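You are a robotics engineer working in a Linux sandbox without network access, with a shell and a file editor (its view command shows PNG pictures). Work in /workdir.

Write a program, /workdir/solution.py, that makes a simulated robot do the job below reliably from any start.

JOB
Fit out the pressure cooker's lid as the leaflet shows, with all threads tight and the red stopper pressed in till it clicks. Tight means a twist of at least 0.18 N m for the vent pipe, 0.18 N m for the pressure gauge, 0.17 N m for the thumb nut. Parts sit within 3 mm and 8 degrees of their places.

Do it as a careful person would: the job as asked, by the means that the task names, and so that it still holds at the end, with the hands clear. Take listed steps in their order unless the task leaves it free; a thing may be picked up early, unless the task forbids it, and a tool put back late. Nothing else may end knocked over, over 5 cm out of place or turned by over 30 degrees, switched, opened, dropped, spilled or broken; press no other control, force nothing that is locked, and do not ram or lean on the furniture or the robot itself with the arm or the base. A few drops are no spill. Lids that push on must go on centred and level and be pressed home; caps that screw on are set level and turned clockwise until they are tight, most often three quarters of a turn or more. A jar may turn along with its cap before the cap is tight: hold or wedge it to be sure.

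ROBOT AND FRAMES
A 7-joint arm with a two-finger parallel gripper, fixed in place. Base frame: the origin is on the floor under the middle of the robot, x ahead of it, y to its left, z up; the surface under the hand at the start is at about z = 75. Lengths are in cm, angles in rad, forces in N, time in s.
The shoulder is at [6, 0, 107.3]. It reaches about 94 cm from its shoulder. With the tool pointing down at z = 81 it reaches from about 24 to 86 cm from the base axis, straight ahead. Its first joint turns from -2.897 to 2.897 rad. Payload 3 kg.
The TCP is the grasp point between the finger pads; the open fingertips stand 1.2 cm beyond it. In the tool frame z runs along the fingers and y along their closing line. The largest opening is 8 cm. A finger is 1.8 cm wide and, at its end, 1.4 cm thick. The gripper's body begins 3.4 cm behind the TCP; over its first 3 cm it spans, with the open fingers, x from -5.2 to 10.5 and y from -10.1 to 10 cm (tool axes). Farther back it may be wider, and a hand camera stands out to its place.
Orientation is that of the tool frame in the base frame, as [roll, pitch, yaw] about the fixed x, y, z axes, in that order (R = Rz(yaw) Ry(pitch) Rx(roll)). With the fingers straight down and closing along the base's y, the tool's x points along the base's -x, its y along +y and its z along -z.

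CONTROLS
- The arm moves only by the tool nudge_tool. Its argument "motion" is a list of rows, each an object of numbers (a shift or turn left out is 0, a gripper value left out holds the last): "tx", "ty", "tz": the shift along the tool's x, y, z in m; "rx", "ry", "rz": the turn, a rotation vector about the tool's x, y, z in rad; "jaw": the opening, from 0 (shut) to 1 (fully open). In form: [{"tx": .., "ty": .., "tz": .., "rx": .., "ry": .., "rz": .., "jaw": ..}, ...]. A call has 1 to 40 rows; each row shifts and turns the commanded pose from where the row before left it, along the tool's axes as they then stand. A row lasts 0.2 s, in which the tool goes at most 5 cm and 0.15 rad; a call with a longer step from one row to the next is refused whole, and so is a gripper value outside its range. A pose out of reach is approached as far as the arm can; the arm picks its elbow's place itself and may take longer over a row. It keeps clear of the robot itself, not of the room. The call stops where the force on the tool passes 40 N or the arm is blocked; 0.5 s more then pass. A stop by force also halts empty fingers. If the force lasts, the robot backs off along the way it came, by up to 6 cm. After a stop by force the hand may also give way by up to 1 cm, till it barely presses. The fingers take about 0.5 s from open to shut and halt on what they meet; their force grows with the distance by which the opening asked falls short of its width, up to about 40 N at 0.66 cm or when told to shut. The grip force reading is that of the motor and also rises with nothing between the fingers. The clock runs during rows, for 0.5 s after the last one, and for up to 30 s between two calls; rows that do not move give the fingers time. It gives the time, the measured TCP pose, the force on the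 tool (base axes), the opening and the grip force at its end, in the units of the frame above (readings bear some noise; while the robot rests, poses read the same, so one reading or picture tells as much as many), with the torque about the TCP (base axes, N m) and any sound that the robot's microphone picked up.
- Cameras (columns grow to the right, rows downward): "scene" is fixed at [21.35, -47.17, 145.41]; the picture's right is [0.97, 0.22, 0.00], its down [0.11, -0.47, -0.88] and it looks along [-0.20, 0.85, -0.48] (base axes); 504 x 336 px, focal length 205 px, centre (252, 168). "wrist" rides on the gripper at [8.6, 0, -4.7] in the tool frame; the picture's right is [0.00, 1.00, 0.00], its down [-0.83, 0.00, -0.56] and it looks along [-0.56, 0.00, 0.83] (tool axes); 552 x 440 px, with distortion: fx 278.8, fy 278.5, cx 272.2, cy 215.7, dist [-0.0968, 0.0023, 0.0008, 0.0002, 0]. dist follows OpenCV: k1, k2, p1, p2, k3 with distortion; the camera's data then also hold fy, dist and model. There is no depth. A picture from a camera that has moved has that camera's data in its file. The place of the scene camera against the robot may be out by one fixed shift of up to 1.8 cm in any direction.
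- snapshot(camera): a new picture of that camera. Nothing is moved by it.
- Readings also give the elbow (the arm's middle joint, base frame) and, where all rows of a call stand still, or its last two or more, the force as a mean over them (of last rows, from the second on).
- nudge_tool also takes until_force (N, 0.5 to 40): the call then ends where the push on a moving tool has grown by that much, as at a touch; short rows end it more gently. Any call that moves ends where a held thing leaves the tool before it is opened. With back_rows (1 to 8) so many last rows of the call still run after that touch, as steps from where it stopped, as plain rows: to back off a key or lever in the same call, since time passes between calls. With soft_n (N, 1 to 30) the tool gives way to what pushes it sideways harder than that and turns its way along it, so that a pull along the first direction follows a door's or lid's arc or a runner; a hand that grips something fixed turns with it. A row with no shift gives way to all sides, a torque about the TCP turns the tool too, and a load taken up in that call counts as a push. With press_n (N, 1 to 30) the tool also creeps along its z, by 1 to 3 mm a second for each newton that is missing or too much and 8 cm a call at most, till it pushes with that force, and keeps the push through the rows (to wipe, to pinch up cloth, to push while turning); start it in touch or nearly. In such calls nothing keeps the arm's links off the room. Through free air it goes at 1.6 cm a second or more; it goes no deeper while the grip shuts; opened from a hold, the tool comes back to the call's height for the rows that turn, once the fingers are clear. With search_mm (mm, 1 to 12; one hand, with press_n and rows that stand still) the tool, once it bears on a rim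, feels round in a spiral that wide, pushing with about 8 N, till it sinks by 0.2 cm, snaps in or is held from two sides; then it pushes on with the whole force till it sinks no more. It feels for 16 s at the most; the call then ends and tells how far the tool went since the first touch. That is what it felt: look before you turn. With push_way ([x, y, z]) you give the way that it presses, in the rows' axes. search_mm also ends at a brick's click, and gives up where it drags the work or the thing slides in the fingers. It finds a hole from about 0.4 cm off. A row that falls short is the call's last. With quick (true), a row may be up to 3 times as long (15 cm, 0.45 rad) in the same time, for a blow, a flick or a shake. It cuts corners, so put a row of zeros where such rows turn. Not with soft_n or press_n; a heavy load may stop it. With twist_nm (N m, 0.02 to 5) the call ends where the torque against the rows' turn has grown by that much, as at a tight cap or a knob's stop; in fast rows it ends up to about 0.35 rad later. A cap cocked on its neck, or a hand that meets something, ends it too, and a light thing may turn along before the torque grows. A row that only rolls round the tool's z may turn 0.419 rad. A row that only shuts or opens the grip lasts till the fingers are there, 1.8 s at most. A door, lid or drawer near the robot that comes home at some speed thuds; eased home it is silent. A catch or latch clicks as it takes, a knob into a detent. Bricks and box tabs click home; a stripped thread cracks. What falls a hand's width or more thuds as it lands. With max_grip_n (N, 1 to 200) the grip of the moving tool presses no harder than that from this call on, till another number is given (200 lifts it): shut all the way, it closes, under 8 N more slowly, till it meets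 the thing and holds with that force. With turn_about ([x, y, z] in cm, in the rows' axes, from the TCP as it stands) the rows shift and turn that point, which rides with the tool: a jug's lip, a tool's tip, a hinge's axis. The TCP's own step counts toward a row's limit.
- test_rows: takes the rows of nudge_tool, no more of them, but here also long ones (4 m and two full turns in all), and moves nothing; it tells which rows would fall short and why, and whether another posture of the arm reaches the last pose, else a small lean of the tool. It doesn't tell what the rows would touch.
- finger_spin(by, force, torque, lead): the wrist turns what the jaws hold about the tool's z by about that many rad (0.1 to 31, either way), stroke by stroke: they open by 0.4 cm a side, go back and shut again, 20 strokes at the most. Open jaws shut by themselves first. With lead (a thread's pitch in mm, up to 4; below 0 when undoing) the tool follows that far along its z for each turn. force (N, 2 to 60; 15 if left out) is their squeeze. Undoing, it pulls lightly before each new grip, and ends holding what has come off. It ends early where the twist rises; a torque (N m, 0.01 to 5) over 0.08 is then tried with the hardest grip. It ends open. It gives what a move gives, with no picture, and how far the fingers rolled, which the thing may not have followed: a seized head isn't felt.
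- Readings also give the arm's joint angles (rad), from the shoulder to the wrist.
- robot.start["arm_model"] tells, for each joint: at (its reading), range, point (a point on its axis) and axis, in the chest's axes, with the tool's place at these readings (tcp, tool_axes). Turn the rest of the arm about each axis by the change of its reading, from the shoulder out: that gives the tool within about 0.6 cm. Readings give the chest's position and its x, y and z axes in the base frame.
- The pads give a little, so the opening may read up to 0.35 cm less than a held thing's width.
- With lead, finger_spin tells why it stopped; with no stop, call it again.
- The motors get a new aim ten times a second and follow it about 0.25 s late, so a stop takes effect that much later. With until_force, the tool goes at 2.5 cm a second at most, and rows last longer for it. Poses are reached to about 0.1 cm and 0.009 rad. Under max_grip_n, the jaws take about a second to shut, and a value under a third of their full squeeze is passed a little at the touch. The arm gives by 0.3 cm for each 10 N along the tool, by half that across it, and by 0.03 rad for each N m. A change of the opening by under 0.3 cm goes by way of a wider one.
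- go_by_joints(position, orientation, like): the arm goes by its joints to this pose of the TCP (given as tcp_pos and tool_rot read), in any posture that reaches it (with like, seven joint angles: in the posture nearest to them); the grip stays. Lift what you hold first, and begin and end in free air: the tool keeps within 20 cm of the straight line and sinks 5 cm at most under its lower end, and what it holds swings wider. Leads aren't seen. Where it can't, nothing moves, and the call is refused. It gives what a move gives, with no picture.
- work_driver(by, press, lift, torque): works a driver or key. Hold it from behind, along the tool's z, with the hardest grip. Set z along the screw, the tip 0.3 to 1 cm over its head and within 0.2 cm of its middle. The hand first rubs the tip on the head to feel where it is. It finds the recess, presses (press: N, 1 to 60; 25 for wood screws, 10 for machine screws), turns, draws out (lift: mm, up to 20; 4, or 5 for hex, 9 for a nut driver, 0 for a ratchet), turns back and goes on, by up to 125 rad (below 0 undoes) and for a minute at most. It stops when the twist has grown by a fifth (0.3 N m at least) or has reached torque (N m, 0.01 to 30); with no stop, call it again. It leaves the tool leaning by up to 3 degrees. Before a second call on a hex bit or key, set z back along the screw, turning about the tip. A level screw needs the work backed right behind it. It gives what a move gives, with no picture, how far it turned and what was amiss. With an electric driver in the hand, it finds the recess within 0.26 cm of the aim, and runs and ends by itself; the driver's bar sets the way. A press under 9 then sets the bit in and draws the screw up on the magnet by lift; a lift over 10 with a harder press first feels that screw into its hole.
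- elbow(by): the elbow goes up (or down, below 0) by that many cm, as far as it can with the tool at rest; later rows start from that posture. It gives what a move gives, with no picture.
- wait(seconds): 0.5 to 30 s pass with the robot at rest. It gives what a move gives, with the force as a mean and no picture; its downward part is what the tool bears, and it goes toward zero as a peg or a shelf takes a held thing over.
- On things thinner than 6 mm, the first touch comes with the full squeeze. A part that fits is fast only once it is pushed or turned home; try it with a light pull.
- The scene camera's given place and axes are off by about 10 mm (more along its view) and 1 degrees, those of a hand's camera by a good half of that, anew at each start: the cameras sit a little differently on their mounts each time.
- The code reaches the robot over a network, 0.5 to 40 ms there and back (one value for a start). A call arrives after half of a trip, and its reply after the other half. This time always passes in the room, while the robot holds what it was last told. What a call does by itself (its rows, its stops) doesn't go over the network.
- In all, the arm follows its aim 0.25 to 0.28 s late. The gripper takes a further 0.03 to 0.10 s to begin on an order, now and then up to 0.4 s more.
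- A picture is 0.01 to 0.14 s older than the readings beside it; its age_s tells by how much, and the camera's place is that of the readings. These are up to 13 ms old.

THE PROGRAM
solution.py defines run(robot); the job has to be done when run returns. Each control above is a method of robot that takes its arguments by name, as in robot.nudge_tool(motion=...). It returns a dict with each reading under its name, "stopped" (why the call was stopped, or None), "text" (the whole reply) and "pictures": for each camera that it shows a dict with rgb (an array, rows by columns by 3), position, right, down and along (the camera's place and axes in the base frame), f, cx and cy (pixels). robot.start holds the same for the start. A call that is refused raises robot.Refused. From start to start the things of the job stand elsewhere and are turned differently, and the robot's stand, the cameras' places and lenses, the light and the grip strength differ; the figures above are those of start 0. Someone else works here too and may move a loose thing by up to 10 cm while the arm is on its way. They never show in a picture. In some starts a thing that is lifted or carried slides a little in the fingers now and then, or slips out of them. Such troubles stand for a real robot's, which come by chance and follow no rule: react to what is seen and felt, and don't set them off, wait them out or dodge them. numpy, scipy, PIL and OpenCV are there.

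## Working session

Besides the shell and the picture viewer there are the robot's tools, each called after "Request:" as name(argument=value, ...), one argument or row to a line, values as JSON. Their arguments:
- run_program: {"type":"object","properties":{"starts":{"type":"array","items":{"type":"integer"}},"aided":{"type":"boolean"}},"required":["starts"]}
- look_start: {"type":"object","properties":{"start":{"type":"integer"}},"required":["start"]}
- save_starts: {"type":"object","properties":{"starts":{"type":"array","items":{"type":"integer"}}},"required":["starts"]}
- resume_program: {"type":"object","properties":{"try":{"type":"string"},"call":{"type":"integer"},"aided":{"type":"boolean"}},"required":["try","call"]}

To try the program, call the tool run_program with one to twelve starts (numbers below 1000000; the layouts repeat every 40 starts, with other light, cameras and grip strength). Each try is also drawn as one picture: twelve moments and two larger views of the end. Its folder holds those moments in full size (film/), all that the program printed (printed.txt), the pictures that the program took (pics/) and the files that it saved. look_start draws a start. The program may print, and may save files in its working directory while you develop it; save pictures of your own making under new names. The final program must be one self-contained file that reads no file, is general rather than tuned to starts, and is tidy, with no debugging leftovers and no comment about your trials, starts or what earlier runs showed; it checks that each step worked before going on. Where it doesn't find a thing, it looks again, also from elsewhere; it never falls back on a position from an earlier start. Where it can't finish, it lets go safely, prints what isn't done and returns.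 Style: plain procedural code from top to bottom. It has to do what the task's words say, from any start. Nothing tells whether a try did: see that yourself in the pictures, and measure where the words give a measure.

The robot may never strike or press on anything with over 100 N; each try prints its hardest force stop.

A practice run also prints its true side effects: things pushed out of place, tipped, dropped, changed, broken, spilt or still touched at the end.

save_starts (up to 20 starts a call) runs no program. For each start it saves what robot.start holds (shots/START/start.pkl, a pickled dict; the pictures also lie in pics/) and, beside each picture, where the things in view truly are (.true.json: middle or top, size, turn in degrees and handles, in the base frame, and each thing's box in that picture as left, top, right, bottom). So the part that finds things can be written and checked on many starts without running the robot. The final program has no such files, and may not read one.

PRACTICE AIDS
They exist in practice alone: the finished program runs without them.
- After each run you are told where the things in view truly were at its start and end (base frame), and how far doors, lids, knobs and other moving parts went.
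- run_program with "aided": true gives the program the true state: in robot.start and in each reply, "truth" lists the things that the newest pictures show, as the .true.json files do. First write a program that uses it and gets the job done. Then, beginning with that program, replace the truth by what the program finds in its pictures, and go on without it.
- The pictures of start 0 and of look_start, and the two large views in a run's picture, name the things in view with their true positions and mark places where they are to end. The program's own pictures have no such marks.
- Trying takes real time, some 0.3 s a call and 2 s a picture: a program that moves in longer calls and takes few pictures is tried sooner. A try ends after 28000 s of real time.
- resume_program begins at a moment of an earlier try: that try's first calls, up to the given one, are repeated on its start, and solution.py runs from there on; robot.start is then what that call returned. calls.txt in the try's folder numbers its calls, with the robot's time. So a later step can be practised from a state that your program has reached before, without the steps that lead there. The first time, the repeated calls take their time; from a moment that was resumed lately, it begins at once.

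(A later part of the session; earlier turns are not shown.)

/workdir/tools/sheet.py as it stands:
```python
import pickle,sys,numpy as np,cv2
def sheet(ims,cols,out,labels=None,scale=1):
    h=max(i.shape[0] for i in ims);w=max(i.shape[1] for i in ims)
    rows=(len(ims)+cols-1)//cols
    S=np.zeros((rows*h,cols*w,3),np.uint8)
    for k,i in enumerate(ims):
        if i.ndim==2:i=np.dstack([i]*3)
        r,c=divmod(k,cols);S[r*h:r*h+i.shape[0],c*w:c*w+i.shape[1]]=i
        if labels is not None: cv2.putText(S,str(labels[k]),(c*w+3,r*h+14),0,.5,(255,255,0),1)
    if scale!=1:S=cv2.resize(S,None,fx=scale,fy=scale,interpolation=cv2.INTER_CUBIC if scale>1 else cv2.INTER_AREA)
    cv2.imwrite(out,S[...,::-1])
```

View /workdir/v/a.png

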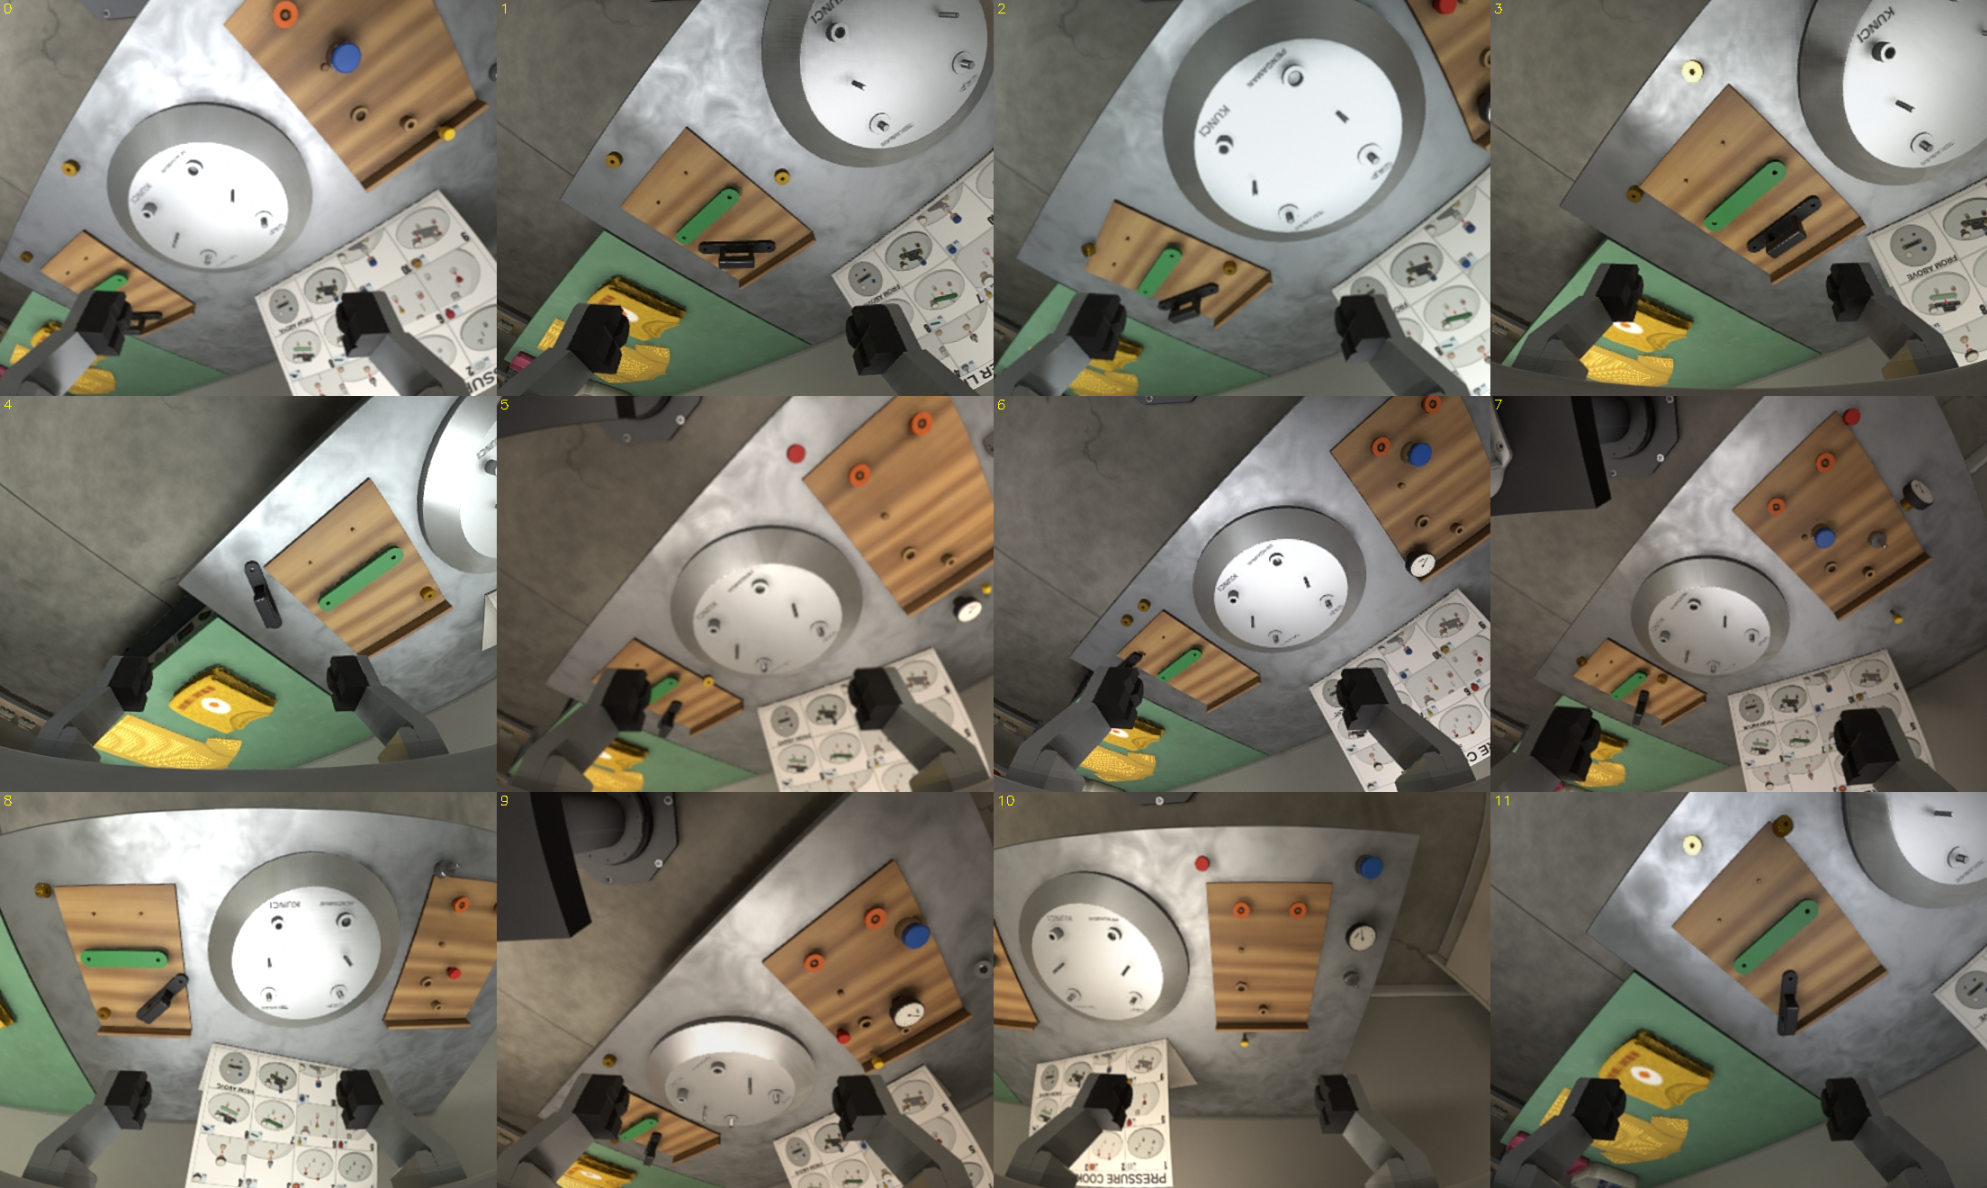

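View /workdir/v/b.png

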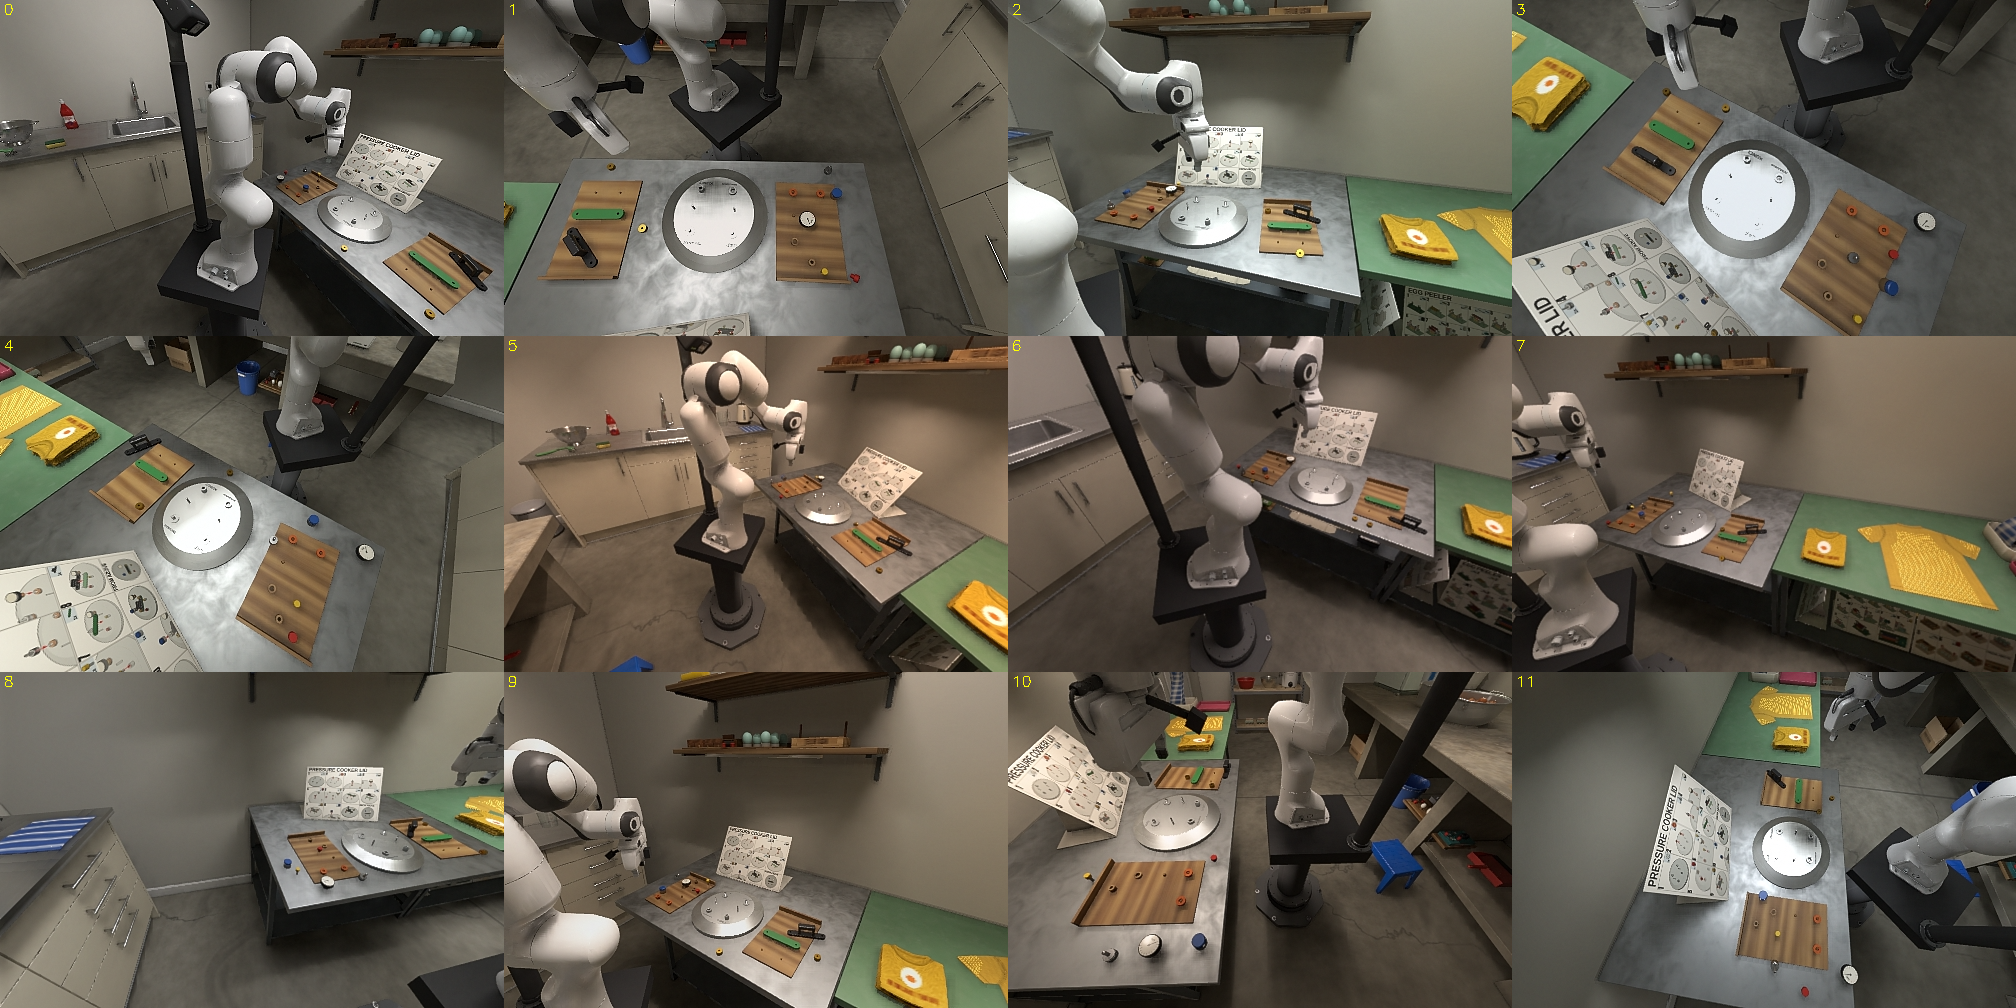

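```bash
cd /workdir; cat > tools/truth.py <<'E'
import json,pickle,numpy as np
def things(i):
    T={}
    for c in('scene','wrist'):
        for t in json.load(open(f'/workdir/shots/{i}/pics/000_{c}.true.json'))['things']: T[(t['name'],tuple(t['centre']))]=t
    return list(T.values())
E
python3 -c "
import sys;sys.path.insert(0,'tools')
from truth import *
from collections import defaultdict
D=defaultdict(list)
for i in range(40):
    for t in things(i): D[t['name']].append((i,t))
for n,l in D.items():
    print(n,len(l),set(tuple(t['size']) for i,t in l))
    print('  ',' '.join('%d:(%.0f,%.0f|%.1f,%d,t%d)'%(i,*t['centre'][:2],t['foot_top_z'][0],t['yaw'],t['tilt']) for i,t in l))
    ks=set(k for i,t in l for k in t); print(ks)
"
```

```text
cooker lid 40 {(32.8, 32.8, 6.9)}
   0:(52,38|75.0,-47,t0) 1:(35,43|75.0,-47,t0) 2:(46,32|75.0,-45,t0) 3:(41,48|75.0,-45,t0) 4:(50,40|75.0,-45,t0) 5:(46,41|75.0,-44,t0) 6:(59,35|75.0,-45,t0) 7:(41,40|75.0,-40,t0) 8:(62,-5|75.0,-88,t0) 9:(46,44|75.0,-43,t0) 10:(52,4|75.0,-94,t0) 11:(38,37|75.0,-45,t0) 12:(45,44|75.0,-45,t0) 13:(52,30|75.0,-45,t0) 14:(51,36|75.0,-47,t0) 15:(45,37|75.0,-45,t0) 16:(63,-5|75.0,-89,t0) 17:(49,40|75.0,-47,t0) 18:(41,34|75.0,-45,t0) 19:(39,30|75.0,-45,t0) 20:(52,44|75.0,-45,t0) 21:(52,29|75.0,-47,t0) 22:(48,46|75.0,-45,t0) 23:(40,32|75.0,-42,t0) 24:(38,37|75.0,-40,t0) 25:(51,29|75.0,-47,t0) 26:(49,34|75.0,-43,t0) 27:(46,30|75.0,-43,t0) 28:(56,41|75.0,-45,t0) 29:(50,36|75.0,-132,t0) 30:(40,40|75.0,-48,t0) 31:(44,28|75.0,-45,t0) 32:(42,43|75.0,-45,t0) 33:(39,46|75.0,-43,t0) 34:(55,33|75.0,-45,t0) 35:(68,-0|75.0,-90,t0) 36:(48,33|75.0,129,t0) 37:(52,37|75.0,-47,t0) 38:(48,41|75.0,-45,t0) 39:(41,34|75.0,-45,t0)
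{'box', 'yaw', 'size', 'tilt', 'name', 'foot_top_z', 'centre'}
fibre washer 76 {(2.6, 2.6, 0.6)}
   0:(20,54|76.7,-45,t0) 0:(26,47|76.7,-45,t0) 1:(6,62|76.7,-46,t0) 1:(12,55|76.7,-46,t0) 2:(16,50|76.7,-45,t0) 2:(23,44|76.7,-45,t0) 3:(10,65|76.7,-47,t0) 3:(16,58|76.7,-47,t0) 4:(17,59|76.7,-40,t0) 4:(24,53|76.7,-40,t0) 5:(16,57|76.7,-45,t0) 5:(23,51|76.7,-45,t0) 6:(27,54|76.7,-45,t0) 6:(33,47|76.7,-45,t0) 7:(9,57|76.7,-45,t0) 7:(16,51|76.7,-45,t0) 8:(52,29|76.7,-90,t0) 8:(52,20|76.7,-90,t0) 9:(13,62|76.7,-47,t0) 9:(19,55|76.7,-47,t0) 10:(42,39|76.7,-90,t0) 10:(42,30|76.7,-90,t0) 11:(6,54|76.7,-45,t0) 11:(12,47|76.7,-45,t0) 12:(13,62|76.7,-46,t0) 12:(19,55|76.7,-46,t0) 13:(22,46|76.7,-42,t0) 13:(28,40|76.7,-42,t0) 14:(21,54|76.7,-46,t0) 14:(27,47|76.7,-46,t0) 15:(13,54|76.7,-45,t0) 15:(19,47|76.7,-45,t0) 16:(51,29|76.7,-85,t0) 16:(52,20|76.7,-85,t0) 17:(16,57|76.7,-45,t0) 17:(23,51|76.7,-45,t0) 18:(9,50|76.7,-45,t0) 18:(16,44|76.7,-45,t0) 19:(16,44|76.7,-45,t0) 20:(20,61|76.7,-45,t0) 20:(26,54|76.7,-45,t0) 21:(21,46|76.7,-40,t0) 21:(28,40|76.7,-40,t0) 22:(13,61|76.7,-45,t0) 22:(19,54|76.7,-45,t0) 23:(9,51|76.7,-46,t0) 23:(16,45|76.7,-46,t0) 24:(6,54|76.7,-45,t0) 24:(12,47|76.7,-45,t0) 25:(20,48|76.7,-49,t0) 25:(26,41|76.7,-49,t0) 26:(16,50|76.7,-45,t0) 26:(23,44|76.7,-45,t0) 27:(13,47|76.7,-45,t0) 27:(19,40|76.7,-45,t0) 28:(23,57|76.7,-45,t0) 28:(30,51|76.7,-45,t0) 29:(26,46|76.7,-45,t0) 30:(9,57|76.7,-45,t0) 30:(16,51|76.7,-45,t0) 31:(13,47|76.7,-45,t0) 31:(19,40|76.7,-45,t0) 32:(14,61|76.7,-42,t0) 32:(20,55|76.7,-42,t0) 33:(9,64|76.7,-45,t0) 33:(16,58|76.7,-45,t0) 34:(23,51|76.7,-40,t0) 34:(30,45|76.7,-40,t0) 35:(57,34|76.7,-90,t0) 35:(57,25|76.7,-90,t0) 37:(21,53|76.7,-43,t0) 37:(27,47|76.7,-43,t0) 38:(16,57|76.7,-45,t0) 38:(23,51|76.7,-45,t0) 39:(9,50|76.7,-45,t0) 39:(16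,44|76.7,-45,t0)
{'box', 'yaw', 'size', 'tilt', 'name', 'foot_top_z', 'centre'}
valve weight 40 {(3.2, 3.2, 3.0)}
   0:(30,54|75.8,-41,t0) 1:(3,66|75.8,-124,t0) 2:(22,65|74.7,78,t25) 3:(14,78|74.7,-168,t25) 4:(15,48|75.0,-30,t0) 5:(16,70|74.4,42,t87) 6:(34,53|75.8,44,t0) 7:(20,59|75.8,-25,t0) 8:(59,41|75.0,149,t0) 9:(14,67|75.8,-138,t0) 10:(35,49|75.0,-167,t0) 11:(30,58|75.8,150,t0) 12:(34,68|75.8,4,t0) 13:(23,34|75.0,-58,t0) 14:(36,56|75.8,-132,t0) 15:(39,55|74.4,-129,t87) 16:(89,23|75.0,-20,t0) 17:(38,59|75.8,-70,t0) 18:(7,66|75.0,122,t0) 19:(38,75|75.0,-112,t0) 20:(18,77|75.0,-164,t0) 21:(31,46|75.8,-135,t0) 22:(37,68|75.8,-72,t0) 23:(23,51|75.8,61,t0) 24:(34,67|75.0,-40,t0) 25:(18,40|75.0,16,t0) 26:(42,65|75.0,-140,t0) 27:(44,68|75.0,-134,t0) 28:(36,61|75.8,-126,t0) 29:(45,70|75.0,130,t0) 30:(32,74|75.0,79,t0) 31:(18,30|75.0,-19,t0) 32:(21,70|75.8,-123,t0) 33:(12,49|75.0,138,t0) 34:(19,44|75.0,176,t0) 35:(66,44|75.0,-157,t0) 36:(42,64|75.8,22,t0) 37:(24,67|75.0,-43,t0) 38:(6,57|75.0,54,t0) 39:(13,69|75.0,83,t0)
{'box', 'yaw', 'size', 'tilt', 'name', 'foot_top_z', 'centre'}
lock pin 33 {(1.6, 1.6, 3.3)}
   0:(38,70|75.9,61,t4) 1:(24,77|75.8,-12,t0) 2:(43,63|75.0,51,t0) 3:(24,82|75.8,-123,t0) 4:(29,70|75.8,153,t0) 5:(41,81|74.7,127,t90) 6:(25,44|75.0,-51,t0) 7:(38,78|75.0,-84,t0) 8:(54,39|75.0,148,t0) 9:(38,69|75.8,-70,t0) 10:(72,31|75.0,-177,t0) 14:(18,67|75.0,-131,t0) 15:(18,57|75.8,-169,t0) 16:(56,34|75.8,123,t0) 17:(39,69|75.8,141,t0) 19:(30,51|75.8,157,t0) 20:(30,63|75.8,16,t0) 21:(34,40|75.8,-9,t0) 22:(28,55|75.0,-122,t0) 23:(40,64|75.0,88,t0) 24:(5,59|75.8,-71,t0) 25:(28,58|75.8,-100,t0) 26:(30,59|75.8,-45,t0) 27:(26,51|75.8,132,t0) 28:(13,61|75.0,17,t0) 29:(49,66|75.0,118,t0) 30:(19,75|75.0,-20,t0) 31:(20,53|75.8,-180,t0) 32:(26,61|75.8,-87,t0) 33:(27,62|75.8,-135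,t0) 34:(42,43|74.7,-82,t138) 35:(88,28|75.0,144,t0) 38:(19,76|75.0,154,t0)
{'box', 'yaw', 'size', 'tilt', 'name', 'foot_top_z', 'centre'}
heat shield 40 {(15.6, 3.2, 0.8)}
   0:(74,13|76.8,-52,t0) 1:(61,18|76.8,-44,t0) 2:(70,11|76.8,-33,t0) 3:(60,25|76.8,-44,t0) 4:(68,17|76.8,-45,t0) 5:(68,17|76.8,-45,t0) 6:(79,13|76.8,-45,t0) 7:(60,17|76.8,-45,t0) 8:(62,-36|76.8,-92,t0) 9:(64,21|76.8,-45,t0) 10:(50,-28|76.8,-94,t0) 11:(59,14|76.8,-45,t0) 12:(66,18|76.8,-41,t0) 13:(72,8|76.8,-45,t0) 14:(71,14|76.8,-45,t0) 15:(65,14|76.8,-44,t0) 16:(61,-37|76.8,-87,t0) 17:(68,17|76.8,-45,t0) 18:(60,11|76.8,-50,t0) 19:(64,8|76.8,-33,t0) 20:(70,21|76.8,-44,t0) 21:(74,6|76.8,-47,t0) 22:(65,20|76.8,-42,t0) 23:(60,10|76.8,-45,t0) 24:(59,13|76.8,-53,t0) 25:(72,8|76.8,-43,t0) 26:(70,10|76.8,-61,t0) 27:(66,6|76.8,-52,t0) 28:(76,17|76.8,-44,t0) 29:(71,14|76.8,-45,t0) 30:(61,19|76.8,-43,t0) 31:(67,3|76.8,-40,t0) 32:(64,21|76.8,-45,t0) 33:(60,24|76.8,-45,t0) 34:(75,10|76.8,-45,t0) 35:(66,-30|76.8,-88,t0) 36:(71,14|76.8,-45,t0) 37:(72,16|76.8,-45,t0) 38:(69,16|76.8,-40,t0) 39:(61,10|76.8,-48,t0)
{'box', 'yaw', 'size', 'tilt', 'name', 'foot_top_z', 'centre'}
lid handle 40 {(15.0, 2.6, 5.0)}
   0:(87,16|75.8,-82,t0) 1:(69,24|75.8,-88,t0) 2:(78,15|75.8,121,t0) 3:(66,32|75.8,-44,t0) 4:(72,2|75.0,21,t0) 5:(79,18|75.8,153,t0) 6:(82,-1|75.0,136,t5) 7:(71,18|75.8,-21,t0) 8:(71,-31|75.8,132,t0) 9:(75,22|75.8,158,t0) 10:(36,-34|75.0,-94,t0) 11:(73,17|75.8,1,t0) 12:(72,25|75.8,-41,t0) 13:(81,12|75.8,137,t0) 14:(59,4|75.0,115,t0) 15:(76,16|75.8,127,t0) 16:(46,-38|75.0,-91,t0) 17:(80,22|75.8,150,t0) 18:(62,18|75.8,127,t0) 19:(66,16|75.8,140,t0) 20:(78,24|75.8,132,t0) 21:(72,1|75.8,134,t0) 22:(77,20|75.8,106,t0) 23:(72,-2|75.0,-142,t0) 24:(66,21|75.8,-62,t0) 25:(83,8|75.8,139,t0) 26:(78,14|75.8,-61,t0) 27:(80,7|75.8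,-94,t0) 28:(86,25|75.8,107,t0) 29:(74,23|75.8,-41,t0) 30:(55,3|74.8,136,t93) 31:(77,5|75.8,115,t0) 32:(71,30|75.8,170,t0) 33:(66,36|75.8,-5,t0) 34:(82,20|75.8,109,t0) 35:(54,-23|75.8,17,t0) 36:(82,19|75.8,97,t0) 37:(77,-1|75.0,21,t0) 38:(80,20|75.8,177,t0) 39:(68,16|75.8,-48,t0)
{'box', 'yaw', 'size', 'tilt', 'name', 'foot_top_z', 'centre'}
vent pipe 39 {(2.6, 2.6, 3.8)}
   0:(30,78|75.0,-65,t0) 1:(-3,58|75.0,-132,t0) 2:(15,57|75.8,-165,t0) 3:(20,70|75.8,119,t0) 4:(30,52|75.8,93,t0) 5:(10,60|74.8,59,t27) 6:(22,56|75.8,-151,t0) 7:(21,69|75.8,161,t0) 8:(46,16|74.9,-102,t21) 9:(20,83|73.7,-159,t113) 10:(56,52|75.0,74,t0) 11:(10,68|74.8,76,t24) 12:(22,77|75.8,20,t0) 13:(48,54|75.8,-101,t0) 14:(30,52|75.8,52,t0) 15:(37,75|75.0,-32,t0) 16:(83,24|75.0,89,t0) 17:(32,55|75.8,-48,t0) 18:(32,56|75.8,20,t0) 19:(-1,55|75.0,-55,t0) 20:(11,58|75.0,-52,t0) 21:(16,41|75.0,-57,t0) 22:(15,57|75.8,-150,t0) 23:(7,42|75.0,-179,t0) 24:(15,62|75.8,-169,t0) 25:(17,58|74.0,140,t113) 26:(24,30|75.0,143,t0) 27:(13,36|74.0,31,t113) 28:(39,74|75.8,-136,t0) 29:(27,64|75.8,-70,t0) 30:(40,74|75.0,-138,t0) 31:(13,52|75.8,-124,t0) 32:(39,70|75.8,-18,t0) 33:(6,57|75.0,5,t0) 34:(37,21|75.0,-136,t0) 35:(76,26|75.8,11,t0) 37:(29,31|75.0,72,t0) 38:(30,46|74.5,-152,t90) 39:(14,34|75.0,-132,t0)
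{'box', 'yaw', 'size', 'tilt', 'name', 'foot_top_z', 'centre'}
pressure gauge 40 {(4.8, 4.8, 3.4)}
   0:(15,61|75.0,77,t0) 1:(16,64|75.8,-165,t0) 2:(39,57|75.8,44,t0) 3:(-0,66|75.0,162,t0) 4:(4,62|75.0,25,t0) 5:(43,77|75.0,-62,t0) 6:(51,59|75.8,-53,t0) 7:(14,72|73.1,-68,t57) 8:(46,31|75.0,-166,t0) 9:(26,70|75.8,-140,t0) 10:(46,50|75.0,-25,t0) 11:(-5,50|75.0,-175,t0) 12:(25,64|75.8,-64,t0) 13:(9,54|75.0,-122,t0) 14:(42,73|75.0,-94,t0) 15:(19,70|73.1,159,t57) 16:(57,25|75.8,-72,t0) 17:(8,63|75.0,-122,t0) 18:(36,69|75.0,-90,t0) 19:(10,37|75.0,-99,t0) 20:(23,48|75.0,98,t0) 21:(19,33|75.0,93,t0) 22:(25,39|75.0,-136,t0) 23:(22,67|75.8,-130,t0) 24:(-4,61|75.0,-168,t0) 25:(23,31|75.0,40,t0) 26:(20,70|75.0,-132,t0) 27:(27,74|75.0,119,t0) 28:(28,76|75.0,-27,t0) 29:(16,64|75.0,-65,t0) 30:(21,54|75.8,-113,t0) 31:(7,58|75.0,-42,t0) 32:(8,52|75.0,63,t0) 33:(40,81|75.0,-60,t0) 34:(34,59|75.8,-66,t0) 35:(68,36|75.8,145,t0) 36:(31,78|75.0,165,t0) 37:(34,50|75.8,-88,t0) 38:(27,69|75.8,-104,t0) 39:(-0,59|75.0,112,t0)
{'box', 'yaw', 'size', 'tilt', 'name', 'foot_top_z', 'centre'}
safety stopper 38 {(2.1, 2.1, 2.2)}
   0:(17,71|75.0,-144,t0) 1:(18,84|74.3,128,t66) 2:(29,46|75.8,-28,t0) 3:(10,71|75.8,120,t0) 4:(32,76|75.8,-47,t0) 5:(20,43|75.0,-157,t0) 6:(20,62|75.0,110,t0) 7:(3,60|75.0,26,t0) 8:(65,24|75.8,-54,t0) 9:(32,62|75.8,20,t0) 10:(35,24|75.0,-126,t0) 11:(-0,64|75.0,102,t0) 12:(16,45|75.0,14,t0) 13:(16,56|75.0,147,t0) 14:(15,48|75.0,-15,t0) 15:(3,62|75.0,25,t0) 16:(44,21|75.0,66,t0) 17:(22,41|75.0,138,t0) 18:(18,60|75.8,-13,t0) 20:(18,72|75.0,170,t180) 21:(46,56|75.8,-84,t0) 22:(42,75|75.0,53,t0) 23:(31,53|75.8,66,t0) 24:(18,67|75.8,20,t0) 25:(34,42|75.8,143,t0) 26:(27,56|75.8,-125,t0) 27:(7,46|75.0,-66,t0) 28:(34,34|75.0,-169,t0) 29:(34,68|75.8,-174,t0) 30:(29,67|75.8,75,t0) 31:(42,66|75.0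,-164,t0) 32:(22,77|75.8,145,t0) 33:(4,65|75.8,171,t0) 34:(23,56|75.8,40,t0) 35:(58,20|75.8,-176,t0) 37:(12,50|75.0,100,t0) 38:(28,33|75.0,-36,t0) 39:(30,49|74.1,16,t67)
{'box', 'yaw', 'size', 'tilt', 'name', 'foot_top_z', 'centre'}
thumb nut 79 {(2.3, 2.3, 1.4)}
   0:(67,-3|75.0,132,t0) 0:(45,16|75.0,58,t0) 1:(54,31|75.0,143,t0) 1:(51,4|75.0,91,t0) 2:(69,24|75.8,90,t0) 2:(65,-1|74.9,-132,t36) 3:(42,19|75.0,6,t0) 3:(60,9|75.0,107,t0) 4:(71,32|75.8,7,t0) 4:(39,23|75.0,-101,t0) 5:(71,2|75.0,-170,t0) 5:(64,29|74.8,-17,t27) 6:(62,8|75.0,-83,t0) 6:(66,4|75.0,43,t0) 7:(58,27|75.8,-153,t0) 7:(52,7|74.9,60,t28) 8:(74,-44|75.8,56,t0) 8:(50,-47|74.6,169,t90) 9:(40,21|75.0,-133,t0) 9:(74,11|75.0,106,t0) 10:(42,-19|75.8,-29,t0) 10:(55,-26|75.8,-85,t0) 11:(47,2|75.0,-167,t0) 11:(44,14|74.7,64,t35) 12:(30,31|75.0,59,t0) 12:(60,11|75.8,17,t0) 13:(74,-6|75.0,-121,t0) 13:(58,11|74.6,40,t90) 14:(81,8|74.8,95,t22) 14:(74,30|75.8,-84,t0) 15:(47,6|75.0,-167,t0) 15:(54,3|75.0,-112,t0) 16:(56,-38|75.8,96,t0) 16:(56,-32|75.8,-87,t0) 17:(62,13|75.8,-179,t0) 17:(81,8|75.0,142,t0) 18:(47,1|75.0,90,t0) 18:(47,7|74.8,-34,t34) 19:(53,2|75.8,-13,t0) 19:(60,2|75.8,97,t0) 20:(79,42|75.0,157,t0) 20:(48,20|75.0,-89,t0) 21:(66,0|75.8,39,t0) 21:(68,-10|75.0,-18,t0) 22:(70,34|75.8,99,t0) 22:(53,21|75.8,161,t0) 23:(47,1|75.0,23,t0) 23:(53,2|75.8,-45,t0) 24:(66,11|75.8,-127,t0) 25:(82,16|75.8,-52,t0) 25:(65,4|75.8,93,t0) 26:(82,18|75.8,84,t0) 26:(85,12|75.8,-34,t0) 27:(23,24|75.0,-125,t0) 27:(68,16|75.8,18,t0) 28:(78,5|75.8,69,t0) 28:(62,8|75.0,87,t0) 29:(86,7|75.0,92,t0) 29:(57,6|75.0,-84,t0) 30:(71,5|75.0,11,t0) 30:(74,27|75.8,-49,t0) 31:(57,-10|75.0,13,t0) 31:(78,14|75.8,167,t0) 32:(53,11|75.0,11,t0) 32:(54,6|75.0,-38,t0) 33:(75,32|75.8,97,t0) 33:(71,20|74.8,-78,t27) 34:(86,27|75.0,-157,t0) 34:(57,4|75.0,-149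,t0) 35:(54,-35|75.8,97,t0) 35:(50,-42|75.0,83,t0) 36:(62,1|75.0,127,t0) 36:(66,10|75.8,67,t0) 37:(57,10|75.0,59,t0) 37:(62,15|75.8,-78,t0) 38:(71,36|75.0,35,t0) 38:(56,6|75.0,124,t0) 39:(30,16|75.0,5,t0) 39:(48,9|75.8,156,t0)
{'box', 'yaw', 'size', 'tilt', 'name', 'foot_top_z', 'centre'}
valve board 17 {(20.0, 30.0, 3.0)}
   0:(31,58|75.0,-45,t0) 2:(27,55|75.0,-45,t0) 5:(27,62|75.0,-45,t0) 7:(20,62|75.0,-45,t0) 9:(24,66|75.0,-47,t0) 10:(53,34|75.0,-90,t0) 13:(32,51|75.0,-42,t0) 21:(32,52|75.0,-40,t0) 23:(20,56|75.0,-46,t0) 24:(17,58|75.0,-45,t0) 25:(31,52|75.0,-49,t0) 26:(27,55|75.0,-45,t0) 28:(34,62|75.0,-45,t0) 30:(20,62|75.0,-45,t0) 31:(24,51|75.0,-45,t0) 34:(34,56|75.0,-40,t0) 38:(27,62|75.0,-45,t0)
{'box', 'yaw', 'size', 'tilt', 'name', 'foot_top_z', 'centre'}
handle board 16 {(20.0, 30.0, 3.0)}
   1:(63,20|75.0,-44,t0) 2:(71,13|75.0,-33,t0) 3:(62,27|75.0,-44,t0) 4:(70,19|75.0,-45,t0) 8:(65,-36|75.0,-92,t0) 11:(62,16|75.0,-45,t0) 12:(68,20|75.0,-41,t0) 15:(67,16|75.0,-44,t0) 18:(62,13|75.0,-50,t0) 19:(65,10|75.0,-33,t0) 22:(67,22|75.0,-42,t0) 27:(68,7|75.0,-52,t0) 29:(73,16|75.0,-45,t0) 36:(73,16|75.0,-45,t0) 37:(74,18|75.0,-45,t0) 39:(63,12|75.0,-48,t0)
{'box', 'yaw', 'size', 'tilt', 'name', 'foot_top_z', 'centre'}
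cooker lid leaflet 2 {(42.0, 19.3, 26.5)}
   13:(69,59|75.0,-43,t0) 18:(67,59|75.0,-52,t0)
{'box', 'yaw', 'size', 'tilt', 'name', 'foot_top_z', 'centre'}
```

Request:
look_start(
  start=8,
)

```text
clock: 0.0
tcp_pos: [51.4, -14.94, 109.61]
tool_rot: [-3.141, 0.0, -3.141]
contact_force: [-0.2, 0.4, -0.1]
moment: [0.02, 0.02, -0.01]
opening: 8.0
grasp_force: 0.0
joint angles: [0.087, -0.244, -0.379, 2.257, -0.099, 1.117, -0.239]
elbow: [6.12, -3.25, 139.68]
chest position: [-0.01, -0.0, 107.29]
chest axes: [[1.0, 0.0, 0.0], [0.0, 1.0, 0.0], [0.0, 0.0, 1.0]]
pictures: runs/003_start8/pics/000_scene.png, runs/003_start8/pics/000_wrist.png
```

```bash
cd /workdir; cat > tools/base.py <<'E'
import numpy as np, cv2, pickle
from scipy.spatial.transform import Rotation as Rot
S = {}
def note(r):
    S['r'] = r
    S['p'] = np.array(r['tcp_pos'], float)
    S['R'] = Rot.from_euler('xyz', r['tool_rot']).as_matrix()
    return r
def down(yaw, tilt=0.0):
    "tool pointing down; -x of the tool (camera's view) heads along yaw; tilt leans fingers toward it"
    R0 = np.diag([-1., 1., -1.])
    return Rot.from_euler('z', yaw).as_matrix() @ Rot.from_euler('y', -tilt).as_matrix() @ R0
def rows_to(p0, R0, p1, R1, step=4.5, turn=0.14, jaw=None):
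    rv = Rot.from_matrix(R0.T @ R1).as_rotvec()
    n = int(max(1, np.ceil(np.linalg.norm(p1 - p0) / step), np.ceil(np.linalg.norm(rv) / turn)))
    rows = []
    R = R0
    for k in range(n):
        t = R.T @ (p1 - p0) / n / 100
        d = rv / n
        row = dict(tx=t[0], ty=t[1], tz=t[2], rx=d[0], ry=d[1], rz=d[2])
        if jaw is not None: row['jaw'] = jaw
        rows.append({a: float(b) for a, b in row.items()})
        R = R @ Rot.from_rotvec(d).as_matrix()
    return rows
def go(robot, p, R, **kw):
    rk = {k: kw.pop(k) for k in ('step', 'turn', 'jaw') if k in kw}
    rows = rows_to(S['p'], S['R'], np.array(p, float), R, **rk)
    for i in range(0, len(rows), 40):
        r = note(robot.nudge_tool(motion=rows[i:i + 40], **kw))
    return r
def cam_pose(eye, at, yaw=None):
    "tool pose for camera at eye looking at 'at' (upright plane)"
    eye = np.array(eye, float); d = np.array(at, float) - eye
    if yaw is None: yaw = np.arctan2(d[1], d[0])
    h = d[0]*np.cos(yaw)+d[1]*np.sin(yaw)
    tilt = np.arctan2(h, -d[2]) - np.arctan2(.561, .828)
    R = down(yaw, tilt)
    return eye - R @ np.array([8.6, 0, -4.7]), R
def short(r):
    return r['text'].split('joint angles')[0].replace('\n', ' | ') + ' STOP=' + str(r['stopped'])
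E
cat tools/base.py > solution.py; cat >> solution.py <<'E'
def run(robot):
    note(robot.start)
    print(robot.start['truth'])
    for eye,at in [((62,-3,108),(95,-3,88)),((72,-3,104),(95,-3,88)),((80,-12,102),(98,-12,93)),((80,6,102),(98,6,93)),((76,-12,95),(94,-12,82)),((76,6,95),(94,6,82))]:
        p,R=cam_pose(eye,at)
        if eye[0]>75: break
        r=go(robot,p,R)
        print(r['text']); print(r.keys(), r['pictures'].keys())
        print([t for t in r['truth'] if 'leaflet' in t['name']] if isinstance(r['truth'],list) else r['truth'])
E
```

```text
(no output)
```

Request:
run_program(
  starts=[8],
  aided=true,
)

```text
start 8: the program ran to its end; ended at 3 s after 2 calls; force stops 0; side effects: none; picture: runs/004_start8/film.png
truly, at the start (base frame, cm): cooker lid middle [62.0, -4.9, 78.4], turned -88.0 degrees; fibre washer middle [52.0, 29.0, 77.0], turned -90.0 degrees; fibre washer middle [52.0, 20.0, 77.0], turned -90.0 degrees; valve weight middle [59.4, 41.1, 76.5], turned 149.0 degrees; lock pin middle [54.2, 38.9, 76.6], turned 148.0 degrees; heat shield middle [61.6, -35.8, 77.2], turned -92.0 degrees; lid handle middle [70.9, -31.3, 78.3], turned 132.0 degrees; vent pipe middle [46.5, 15.5, 77.2], turned -102.0 degrees; pressure gauge middle [46.0, 30.8, 76.7], turned -166.0 degrees; safety stopper middle [64.7, 24.0, 76.9], turned -54.0 degrees; thumb nut middle [74.5, -44.0, 76.5], turned 56.0 degrees; thumb nut middle [49.6, -47.1, 76.1], turned 169.0 degrees; handle board middle [64.6, -35.9, 76.5], turned -92.0 degrees
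truly, at the end (base frame, cm): cooker lid middle [62.0, -4.9, 78.4], turned -88.0 degrees; fibre washer middle [52.0, 29.0, 77.0], turned -90.0 degrees; fibre washer middle [52.0, 20.0, 77.0], turned -90.0 degrees; valve weight middle [59.4, 41.1, 76.5], turned 149.0 degrees; heat shield middle [61.6, -35.8, 77.2], turned -92.0 degrees; lid handle middle [70.9, -31.3, 78.3], turned 132.0 degrees; vent pipe middle [46.5, 15.5, 77.2], turned -102.0 degrees; pressure gauge middle [46.0, 30.8, 76.7], turned -166.0 degrees; thumb nut middle [49.6, -47.1, 76.1], turned 169.0 degrees; cooker lid leaflet middle [98.9, -4.9, 88.3], turned -107.0 degrees; valve board middle [63.0, 24.5, 76.5], turned -90.0 degrees
ilt': 0, 'foot_top_z': [75.8, 80.8]}, {'name': 'vent pipe', 'centre': [46.5, 15.5, 77.2], 'size': [2.6, 2.6, 3.8], 'yaw': -102.0, 'tilt': 21, 'foot_top_z': [74.9, 79.6]}, {'name': 'pressure gauge', 'centre': [46.0, 30.8, 76.7], 'size': [4.8, 4.8, 3.4], 'yaw': -166.0, 'tilt': 0, 'foot_top_z': [75.0, 78.4]}, {'name': 'safety stopper', 'centre': [64.7, 24.0, 76.9], 'size': [2.1, 2.1, 2.2], 'yaw': -54.0, 'tilt': 0, 'foot_top_z': [75.8, 78.0]}, {'name': 'thumb nut', 'centre': [74.5, -44.0, 76.5], 'size': [2.3, 2.3, 1.4], 'yaw': 56.0, 'tilt': 0, 'foot_top_z': [75.8, 77.2]}, {'name': 'thumb nut', 'centre': [49.6, -47.1, 76.1], 'size': [2.3, 2.3, 1.4], 'yaw': 169.0, 'tilt': 90, 'foot_top_z': [74.6, 77.6]}, {'name': 'handle board', 'centre': [64.6, -35.9, 76.5], 'size': [20.0, 30.0, 3.0], 'yaw': -92.0, 'tilt': 0, 'foot_top_z': [75.0, 78.0]}]
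clock: 1.9
tcp_pos: [71.27, -2.88, 107.15]
tool_rot: [3.138, 0.429, 3.135]
contact_force: [-0.5, 0.1, -0.8]
moment: [0.0, -0.03, 0.01]
opening: 8.0
grasp_force: 0.1
joint angles: [0.206, 0.143, -0.257, 2.04, 0.106, 0.538, -0.115]
elbow: [18.44, 0.47, 137.21]
joints allow a turn about the tool's z of: [2.269, -3.491]
chest position: [-0.01, -0.0, 107.29]
chest axes: [[1.0, 0.0001, 0.0], [-0.0001, 1.0, 0.0], [0.0, 0.0, 1.0]]
dict_keys(['stopped', 'text', 'clock', 'tcp_pos', 'tool_rot', 'contact_force', 'moment', 'opening', 'grasp_force', 'joint angles', 'elbow', "joints allow a turn about the tool's z of", 'chest position', 'chest axes', 'truth', 'pictures']) dict_keys([])
[{'name': 'cooker lid leaflet', 'centre': [98.9, -4.9, 88.3], 'size': [42.0, 19.3, 26.5], 'yaw': -107.0, 'tilt': 0, 'foot_top_z': [75.0, 101.5]}]
clock: 3.0
tcp_pos: [82.26, -3.12, 103.07]
tool_rot: [-3.135, 0.367, -3.135]
contact_force: [-0.6, -0.3, 1.2]
moment: [0.03, 0.04, -0.03]
opening: 8.0
grasp_force: 0.1
joint angles: [0.136, 0.541, -0.218, 1.538, 0.182, 0.714, -0.152]
elbow: [29.15, 1.5, 130.38]
joints allow a turn about the tool's z of: [2.443, -4.014]
chest position: [-0.03, -0.0, 107.29]
chest axes: [[1.0, 0.0, 0.0002], [0.0, 1.0, 0.0], [-0.0002, 0.0, 1.0]]
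dict_keys(['stopped', 'text', 'clock', 'tcp_pos', 'tool_rot', 'contact_force', 'moment', 'opening', 'grasp_force', 'joint angles', 'elbow', "joints allow a turn about the tool's z of", 'chest position', 'chest axes', 'truth', 'pictures']) dict_keys([])
[{'name': 'cooker lid leaflet', 'centre': [98.9, -4.9, 88.3], 'size': [42.0, 19.3, 26.5], 'yaw': -107.0, 'tilt': 0, 'foot_top_z': [75.0, 101.5]}]
```

```bash
cd /workdir; cat tools/base.py > solution.py; cat >> solution.py <<'E'
def run(robot):
    note(robot.start)
    c=np.array([95,-4.,88]); a=np.radians(-17); f=np.array([np.cos(a),np.sin(a),0]); l=np.array([-f[1],f[0],0]); z=np.array([0,0,1.])
    V=[(c-f*27+z*17,c),]
    for s in (-11,0,11):
        V.append((c-f*17+z*16+l*s,c+l*s+z*4+f*2))
    for s in (11,0,-11):
        V.append((c-f*22+z*9+l*s,c+l*s-z*6-f*3))
    for eye,at in V:
        p,R=cam_pose(eye,at)
        r=go(robot,p,R)
        print(short(r))
        r=robot.snapshot(camera='wrist')
        print(r.keys())
E
```

```text
(no output)
```

Request:
run_program(
  starts=[8],
)

```text
start 8: the program ran to its end; ended at 12 s after 14 calls; force stops 0; side effects: none; picture: runs/005_start8/film.png
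truly, at the start (base frame, cm): cooker lid middle [62.0, -4.9, 78.4], turned -88.0 degrees; fibre washer middle [52.0, 29.0, 77.0], turned -90.0 degrees; fibre washer middle [52.0, 20.0, 77.0], turned -90.0 degrees; valve weight middle [59.4, 41.1, 76.5], turned 149.0 degrees; lock pin middle [54.2, 38.9, 76.6], turned 148.0 degrees; heat shield middle [61.6, -35.8, 77.2], turned -92.0 degrees; lid handle middle [70.9, -31.3, 78.3], turned 132.0 degrees; vent pipe middle [46.5, 15.5, 77.2], turned -102.0 degrees; pressure gauge middle [46.0, 30.8, 76.7], turned -166.0 degrees; safety stopper middle [64.7, 24.0, 76.9], turned -54.0 degrees; thumb nut middle [74.5, -44.0, 76.5], turned 56.0 degrees; thumb nut middle [49.6, -47.1, 76.1], turned 169.0 degrees; handle board middle [64.6, -35.9, 76.5], turned -92.0 degrees
truly, at the end (base frame, cm): cooker lid middle [62.0, -4.9, 78.4], turned -88.0 degrees; fibre washer middle [52.0, 29.0, 77.0], turned -90.0 degrees; fibre washer middle [52.0, 20.0, 77.0], turned -90.0 degrees; valve weight middle [59.4, 41.1, 76.5], turned 149.0 degrees; heat shield middle [61.6, -35.8, 77.2], turned -92.0 degrees; lid handle middle [70.9, -31.3, 78.3], turned 132.0 degrees; vent pipe middle [46.5, 15.5, 77.2], turned -102.0 degrees; pressure gauge middle [46.0, 30.8, 76.7], turned -166.0 degrees; thumb nut middle [74.5, -44.0, 76.5], turned 56.0 degrees; thumb nut middle [49.6, -47.1, 76.1], turned 169.0 degrees; cooker lid leaflet middle [98.9, -4.9, 88.3], turned -107.0 degrees; handle board middle [64.6, -35.9, 76.5], turned -92.0 degrees; valve board middle [63.0, 24.5, 76.5], turned -90.0 degrees
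clock: 2.9 | tcp_pos: [78.33, 0.95, 104.24] | tool_rot: [3.138, 0.41, 2.845] | contact_force: [-0.1, -0.1, -0.5] | moment: [0.0, 0.02, 0.02] | opening: 8.0 | grasp_force: 0.1 |  STOP=None
dict_keys(['stopped', 'text', 'taken', 'pictures'])
clock: 4.3 | tcp_pos: [85.18, -12.23, 103.21] | tool_rot: [3.141, 0.412, 2.846] | contact_force: [-0.2, 0.5, 0.5] | moment: [-0.04, 0.02, -0.02] | opening: 8.0 | grasp_force: 0.1 |  STOP=None
dict_keys(['stopped', 'text', 'taken', 'pictures'])
clock: 5.6 | tcp_pos: [88.04, -2.1, 103.22] | tool_rot: [-3.139, 0.416, 2.843] | contact_force: [0.3, 0.2, 0.8] | moment: [0.01, 0.0, -0.02] | opening: 8.0 | grasp_force: 0.0 |  STOP=None
dict_keys(['stopped', 'text', 'taken', 'pictures'])
clock: 6.8 | tcp_pos: [91.22, 8.51, 103.07] | tool_rot: [-3.138, 0.414, 2.843] | contact_force: [0.2, 0.2, -0.9] | moment: [-0.02, -0.04, 0.02] | opening: 8.0 | grasp_force: 0.1 |  STOP=None
dict_keys(['stopped', 'text', 'taken', 'pictures'])
clock: 8.7 | tcp_pos: [86.31, 10.28, 94.69] | tool_rot: [3.14, 0.302, 2.852] | contact_force: [-0.6, -0.8, -0.1] | moment: [-0.01, 0.02, 0.01] | opening: 8.0 | grasp_force: 0.1 |  STOP=None
dict_keys(['stopped', 'text', 'taken', 'pictures'])
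clock: 9.9 | tcp_pos: [82.94, -0.69, 95.36] | tool_rot: [3.138, 0.306, 2.845] | contact_force: [-0.7, 0.9, -0.9] | moment: [-0.09, 0.01, 0.0] | opening: 8.0 | grasp_force: 0.1 |  STOP=None
dict_keys(['stopped', 'text', 'taken', 'pictures'])
clock: 11.8 | tcp_pos: [80.13, -10.58, 95.33] | tool_rot: [-3.141, 0.309, 2.838] | contact_force: [-0.5, -0.8, -0.1] | moment: [0.01, -0.01, 0.02] | opening: 8.0 | grasp_force: 0.0 |  STOP=None
dict_keys(['stopped', 'text', 'taken', 'pictures'])
```

```bash
cd /workdir; ls runs/005_start8 runs/005_start8/pics; cat runs/005_start8/calls.txt | cut -c1-200; python3 -c "
import sys,glob;sys.path.insert(0,'tools')
from sheet import *
F=sorted(glob.glob('runs/005_start8/pics/*wrist.png'));print(F)
I=[cv2.imread(f)[::-1,::-1,::-1] for f in F]
I=I[-7:]
sheet(I[:1],1,'v/a.png',None,2.5)
sheet(I[1:],3,'v/b.png',None,1.2)
"
```

```text
runs/005_start8:
calls.txt
film
film.png
pics
printed.txt
solution.py

runs/005_start8/pics:
000_scene.json
000_scene.png
000_wrist.json
000_wrist.png
002_wrist.json
002_wrist.png
004_wrist.json
004_wrist.png
007_wrist.json
007_wrist.png
009_wrist.json
009_wrist.png
011_wrist.json
011_wrist.png
013_wrist.json
013_wrist.png
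016_wrist.json
016_wrist.png
1 2.9 s nudge_tool
2 2.9 s snapshot
3 4.3 s nudge_tool
4 4.3 s snapshot
5 5.6 s nudge_tool
6 5.6 s snapshot
7 6.8 s nudge_tool
8 6.8 s snapshot
9 8.7 s nudge_tool
10 8.8 s snapshot
11 9.9 s nudge_tool
12 9.9 s snapshot
13 11.8 s nudge_tool
14 11.8 s snapshot
['runs/005_start8/pics/000_wrist.png', 'runs/005_start8/pics/002_wrist.png', 'runs/005_start8/pics/004_wrist.png', 'runs/005_start8/pics/007_wrist.png', 'runs/005_start8/pics/009_wrist.png', 'runs/005_start8/pics/011_wrist.png', 'runs/005_start8/pics/013_wrist.png', 'runs/005_start8/pics/016_wrist.png']
```

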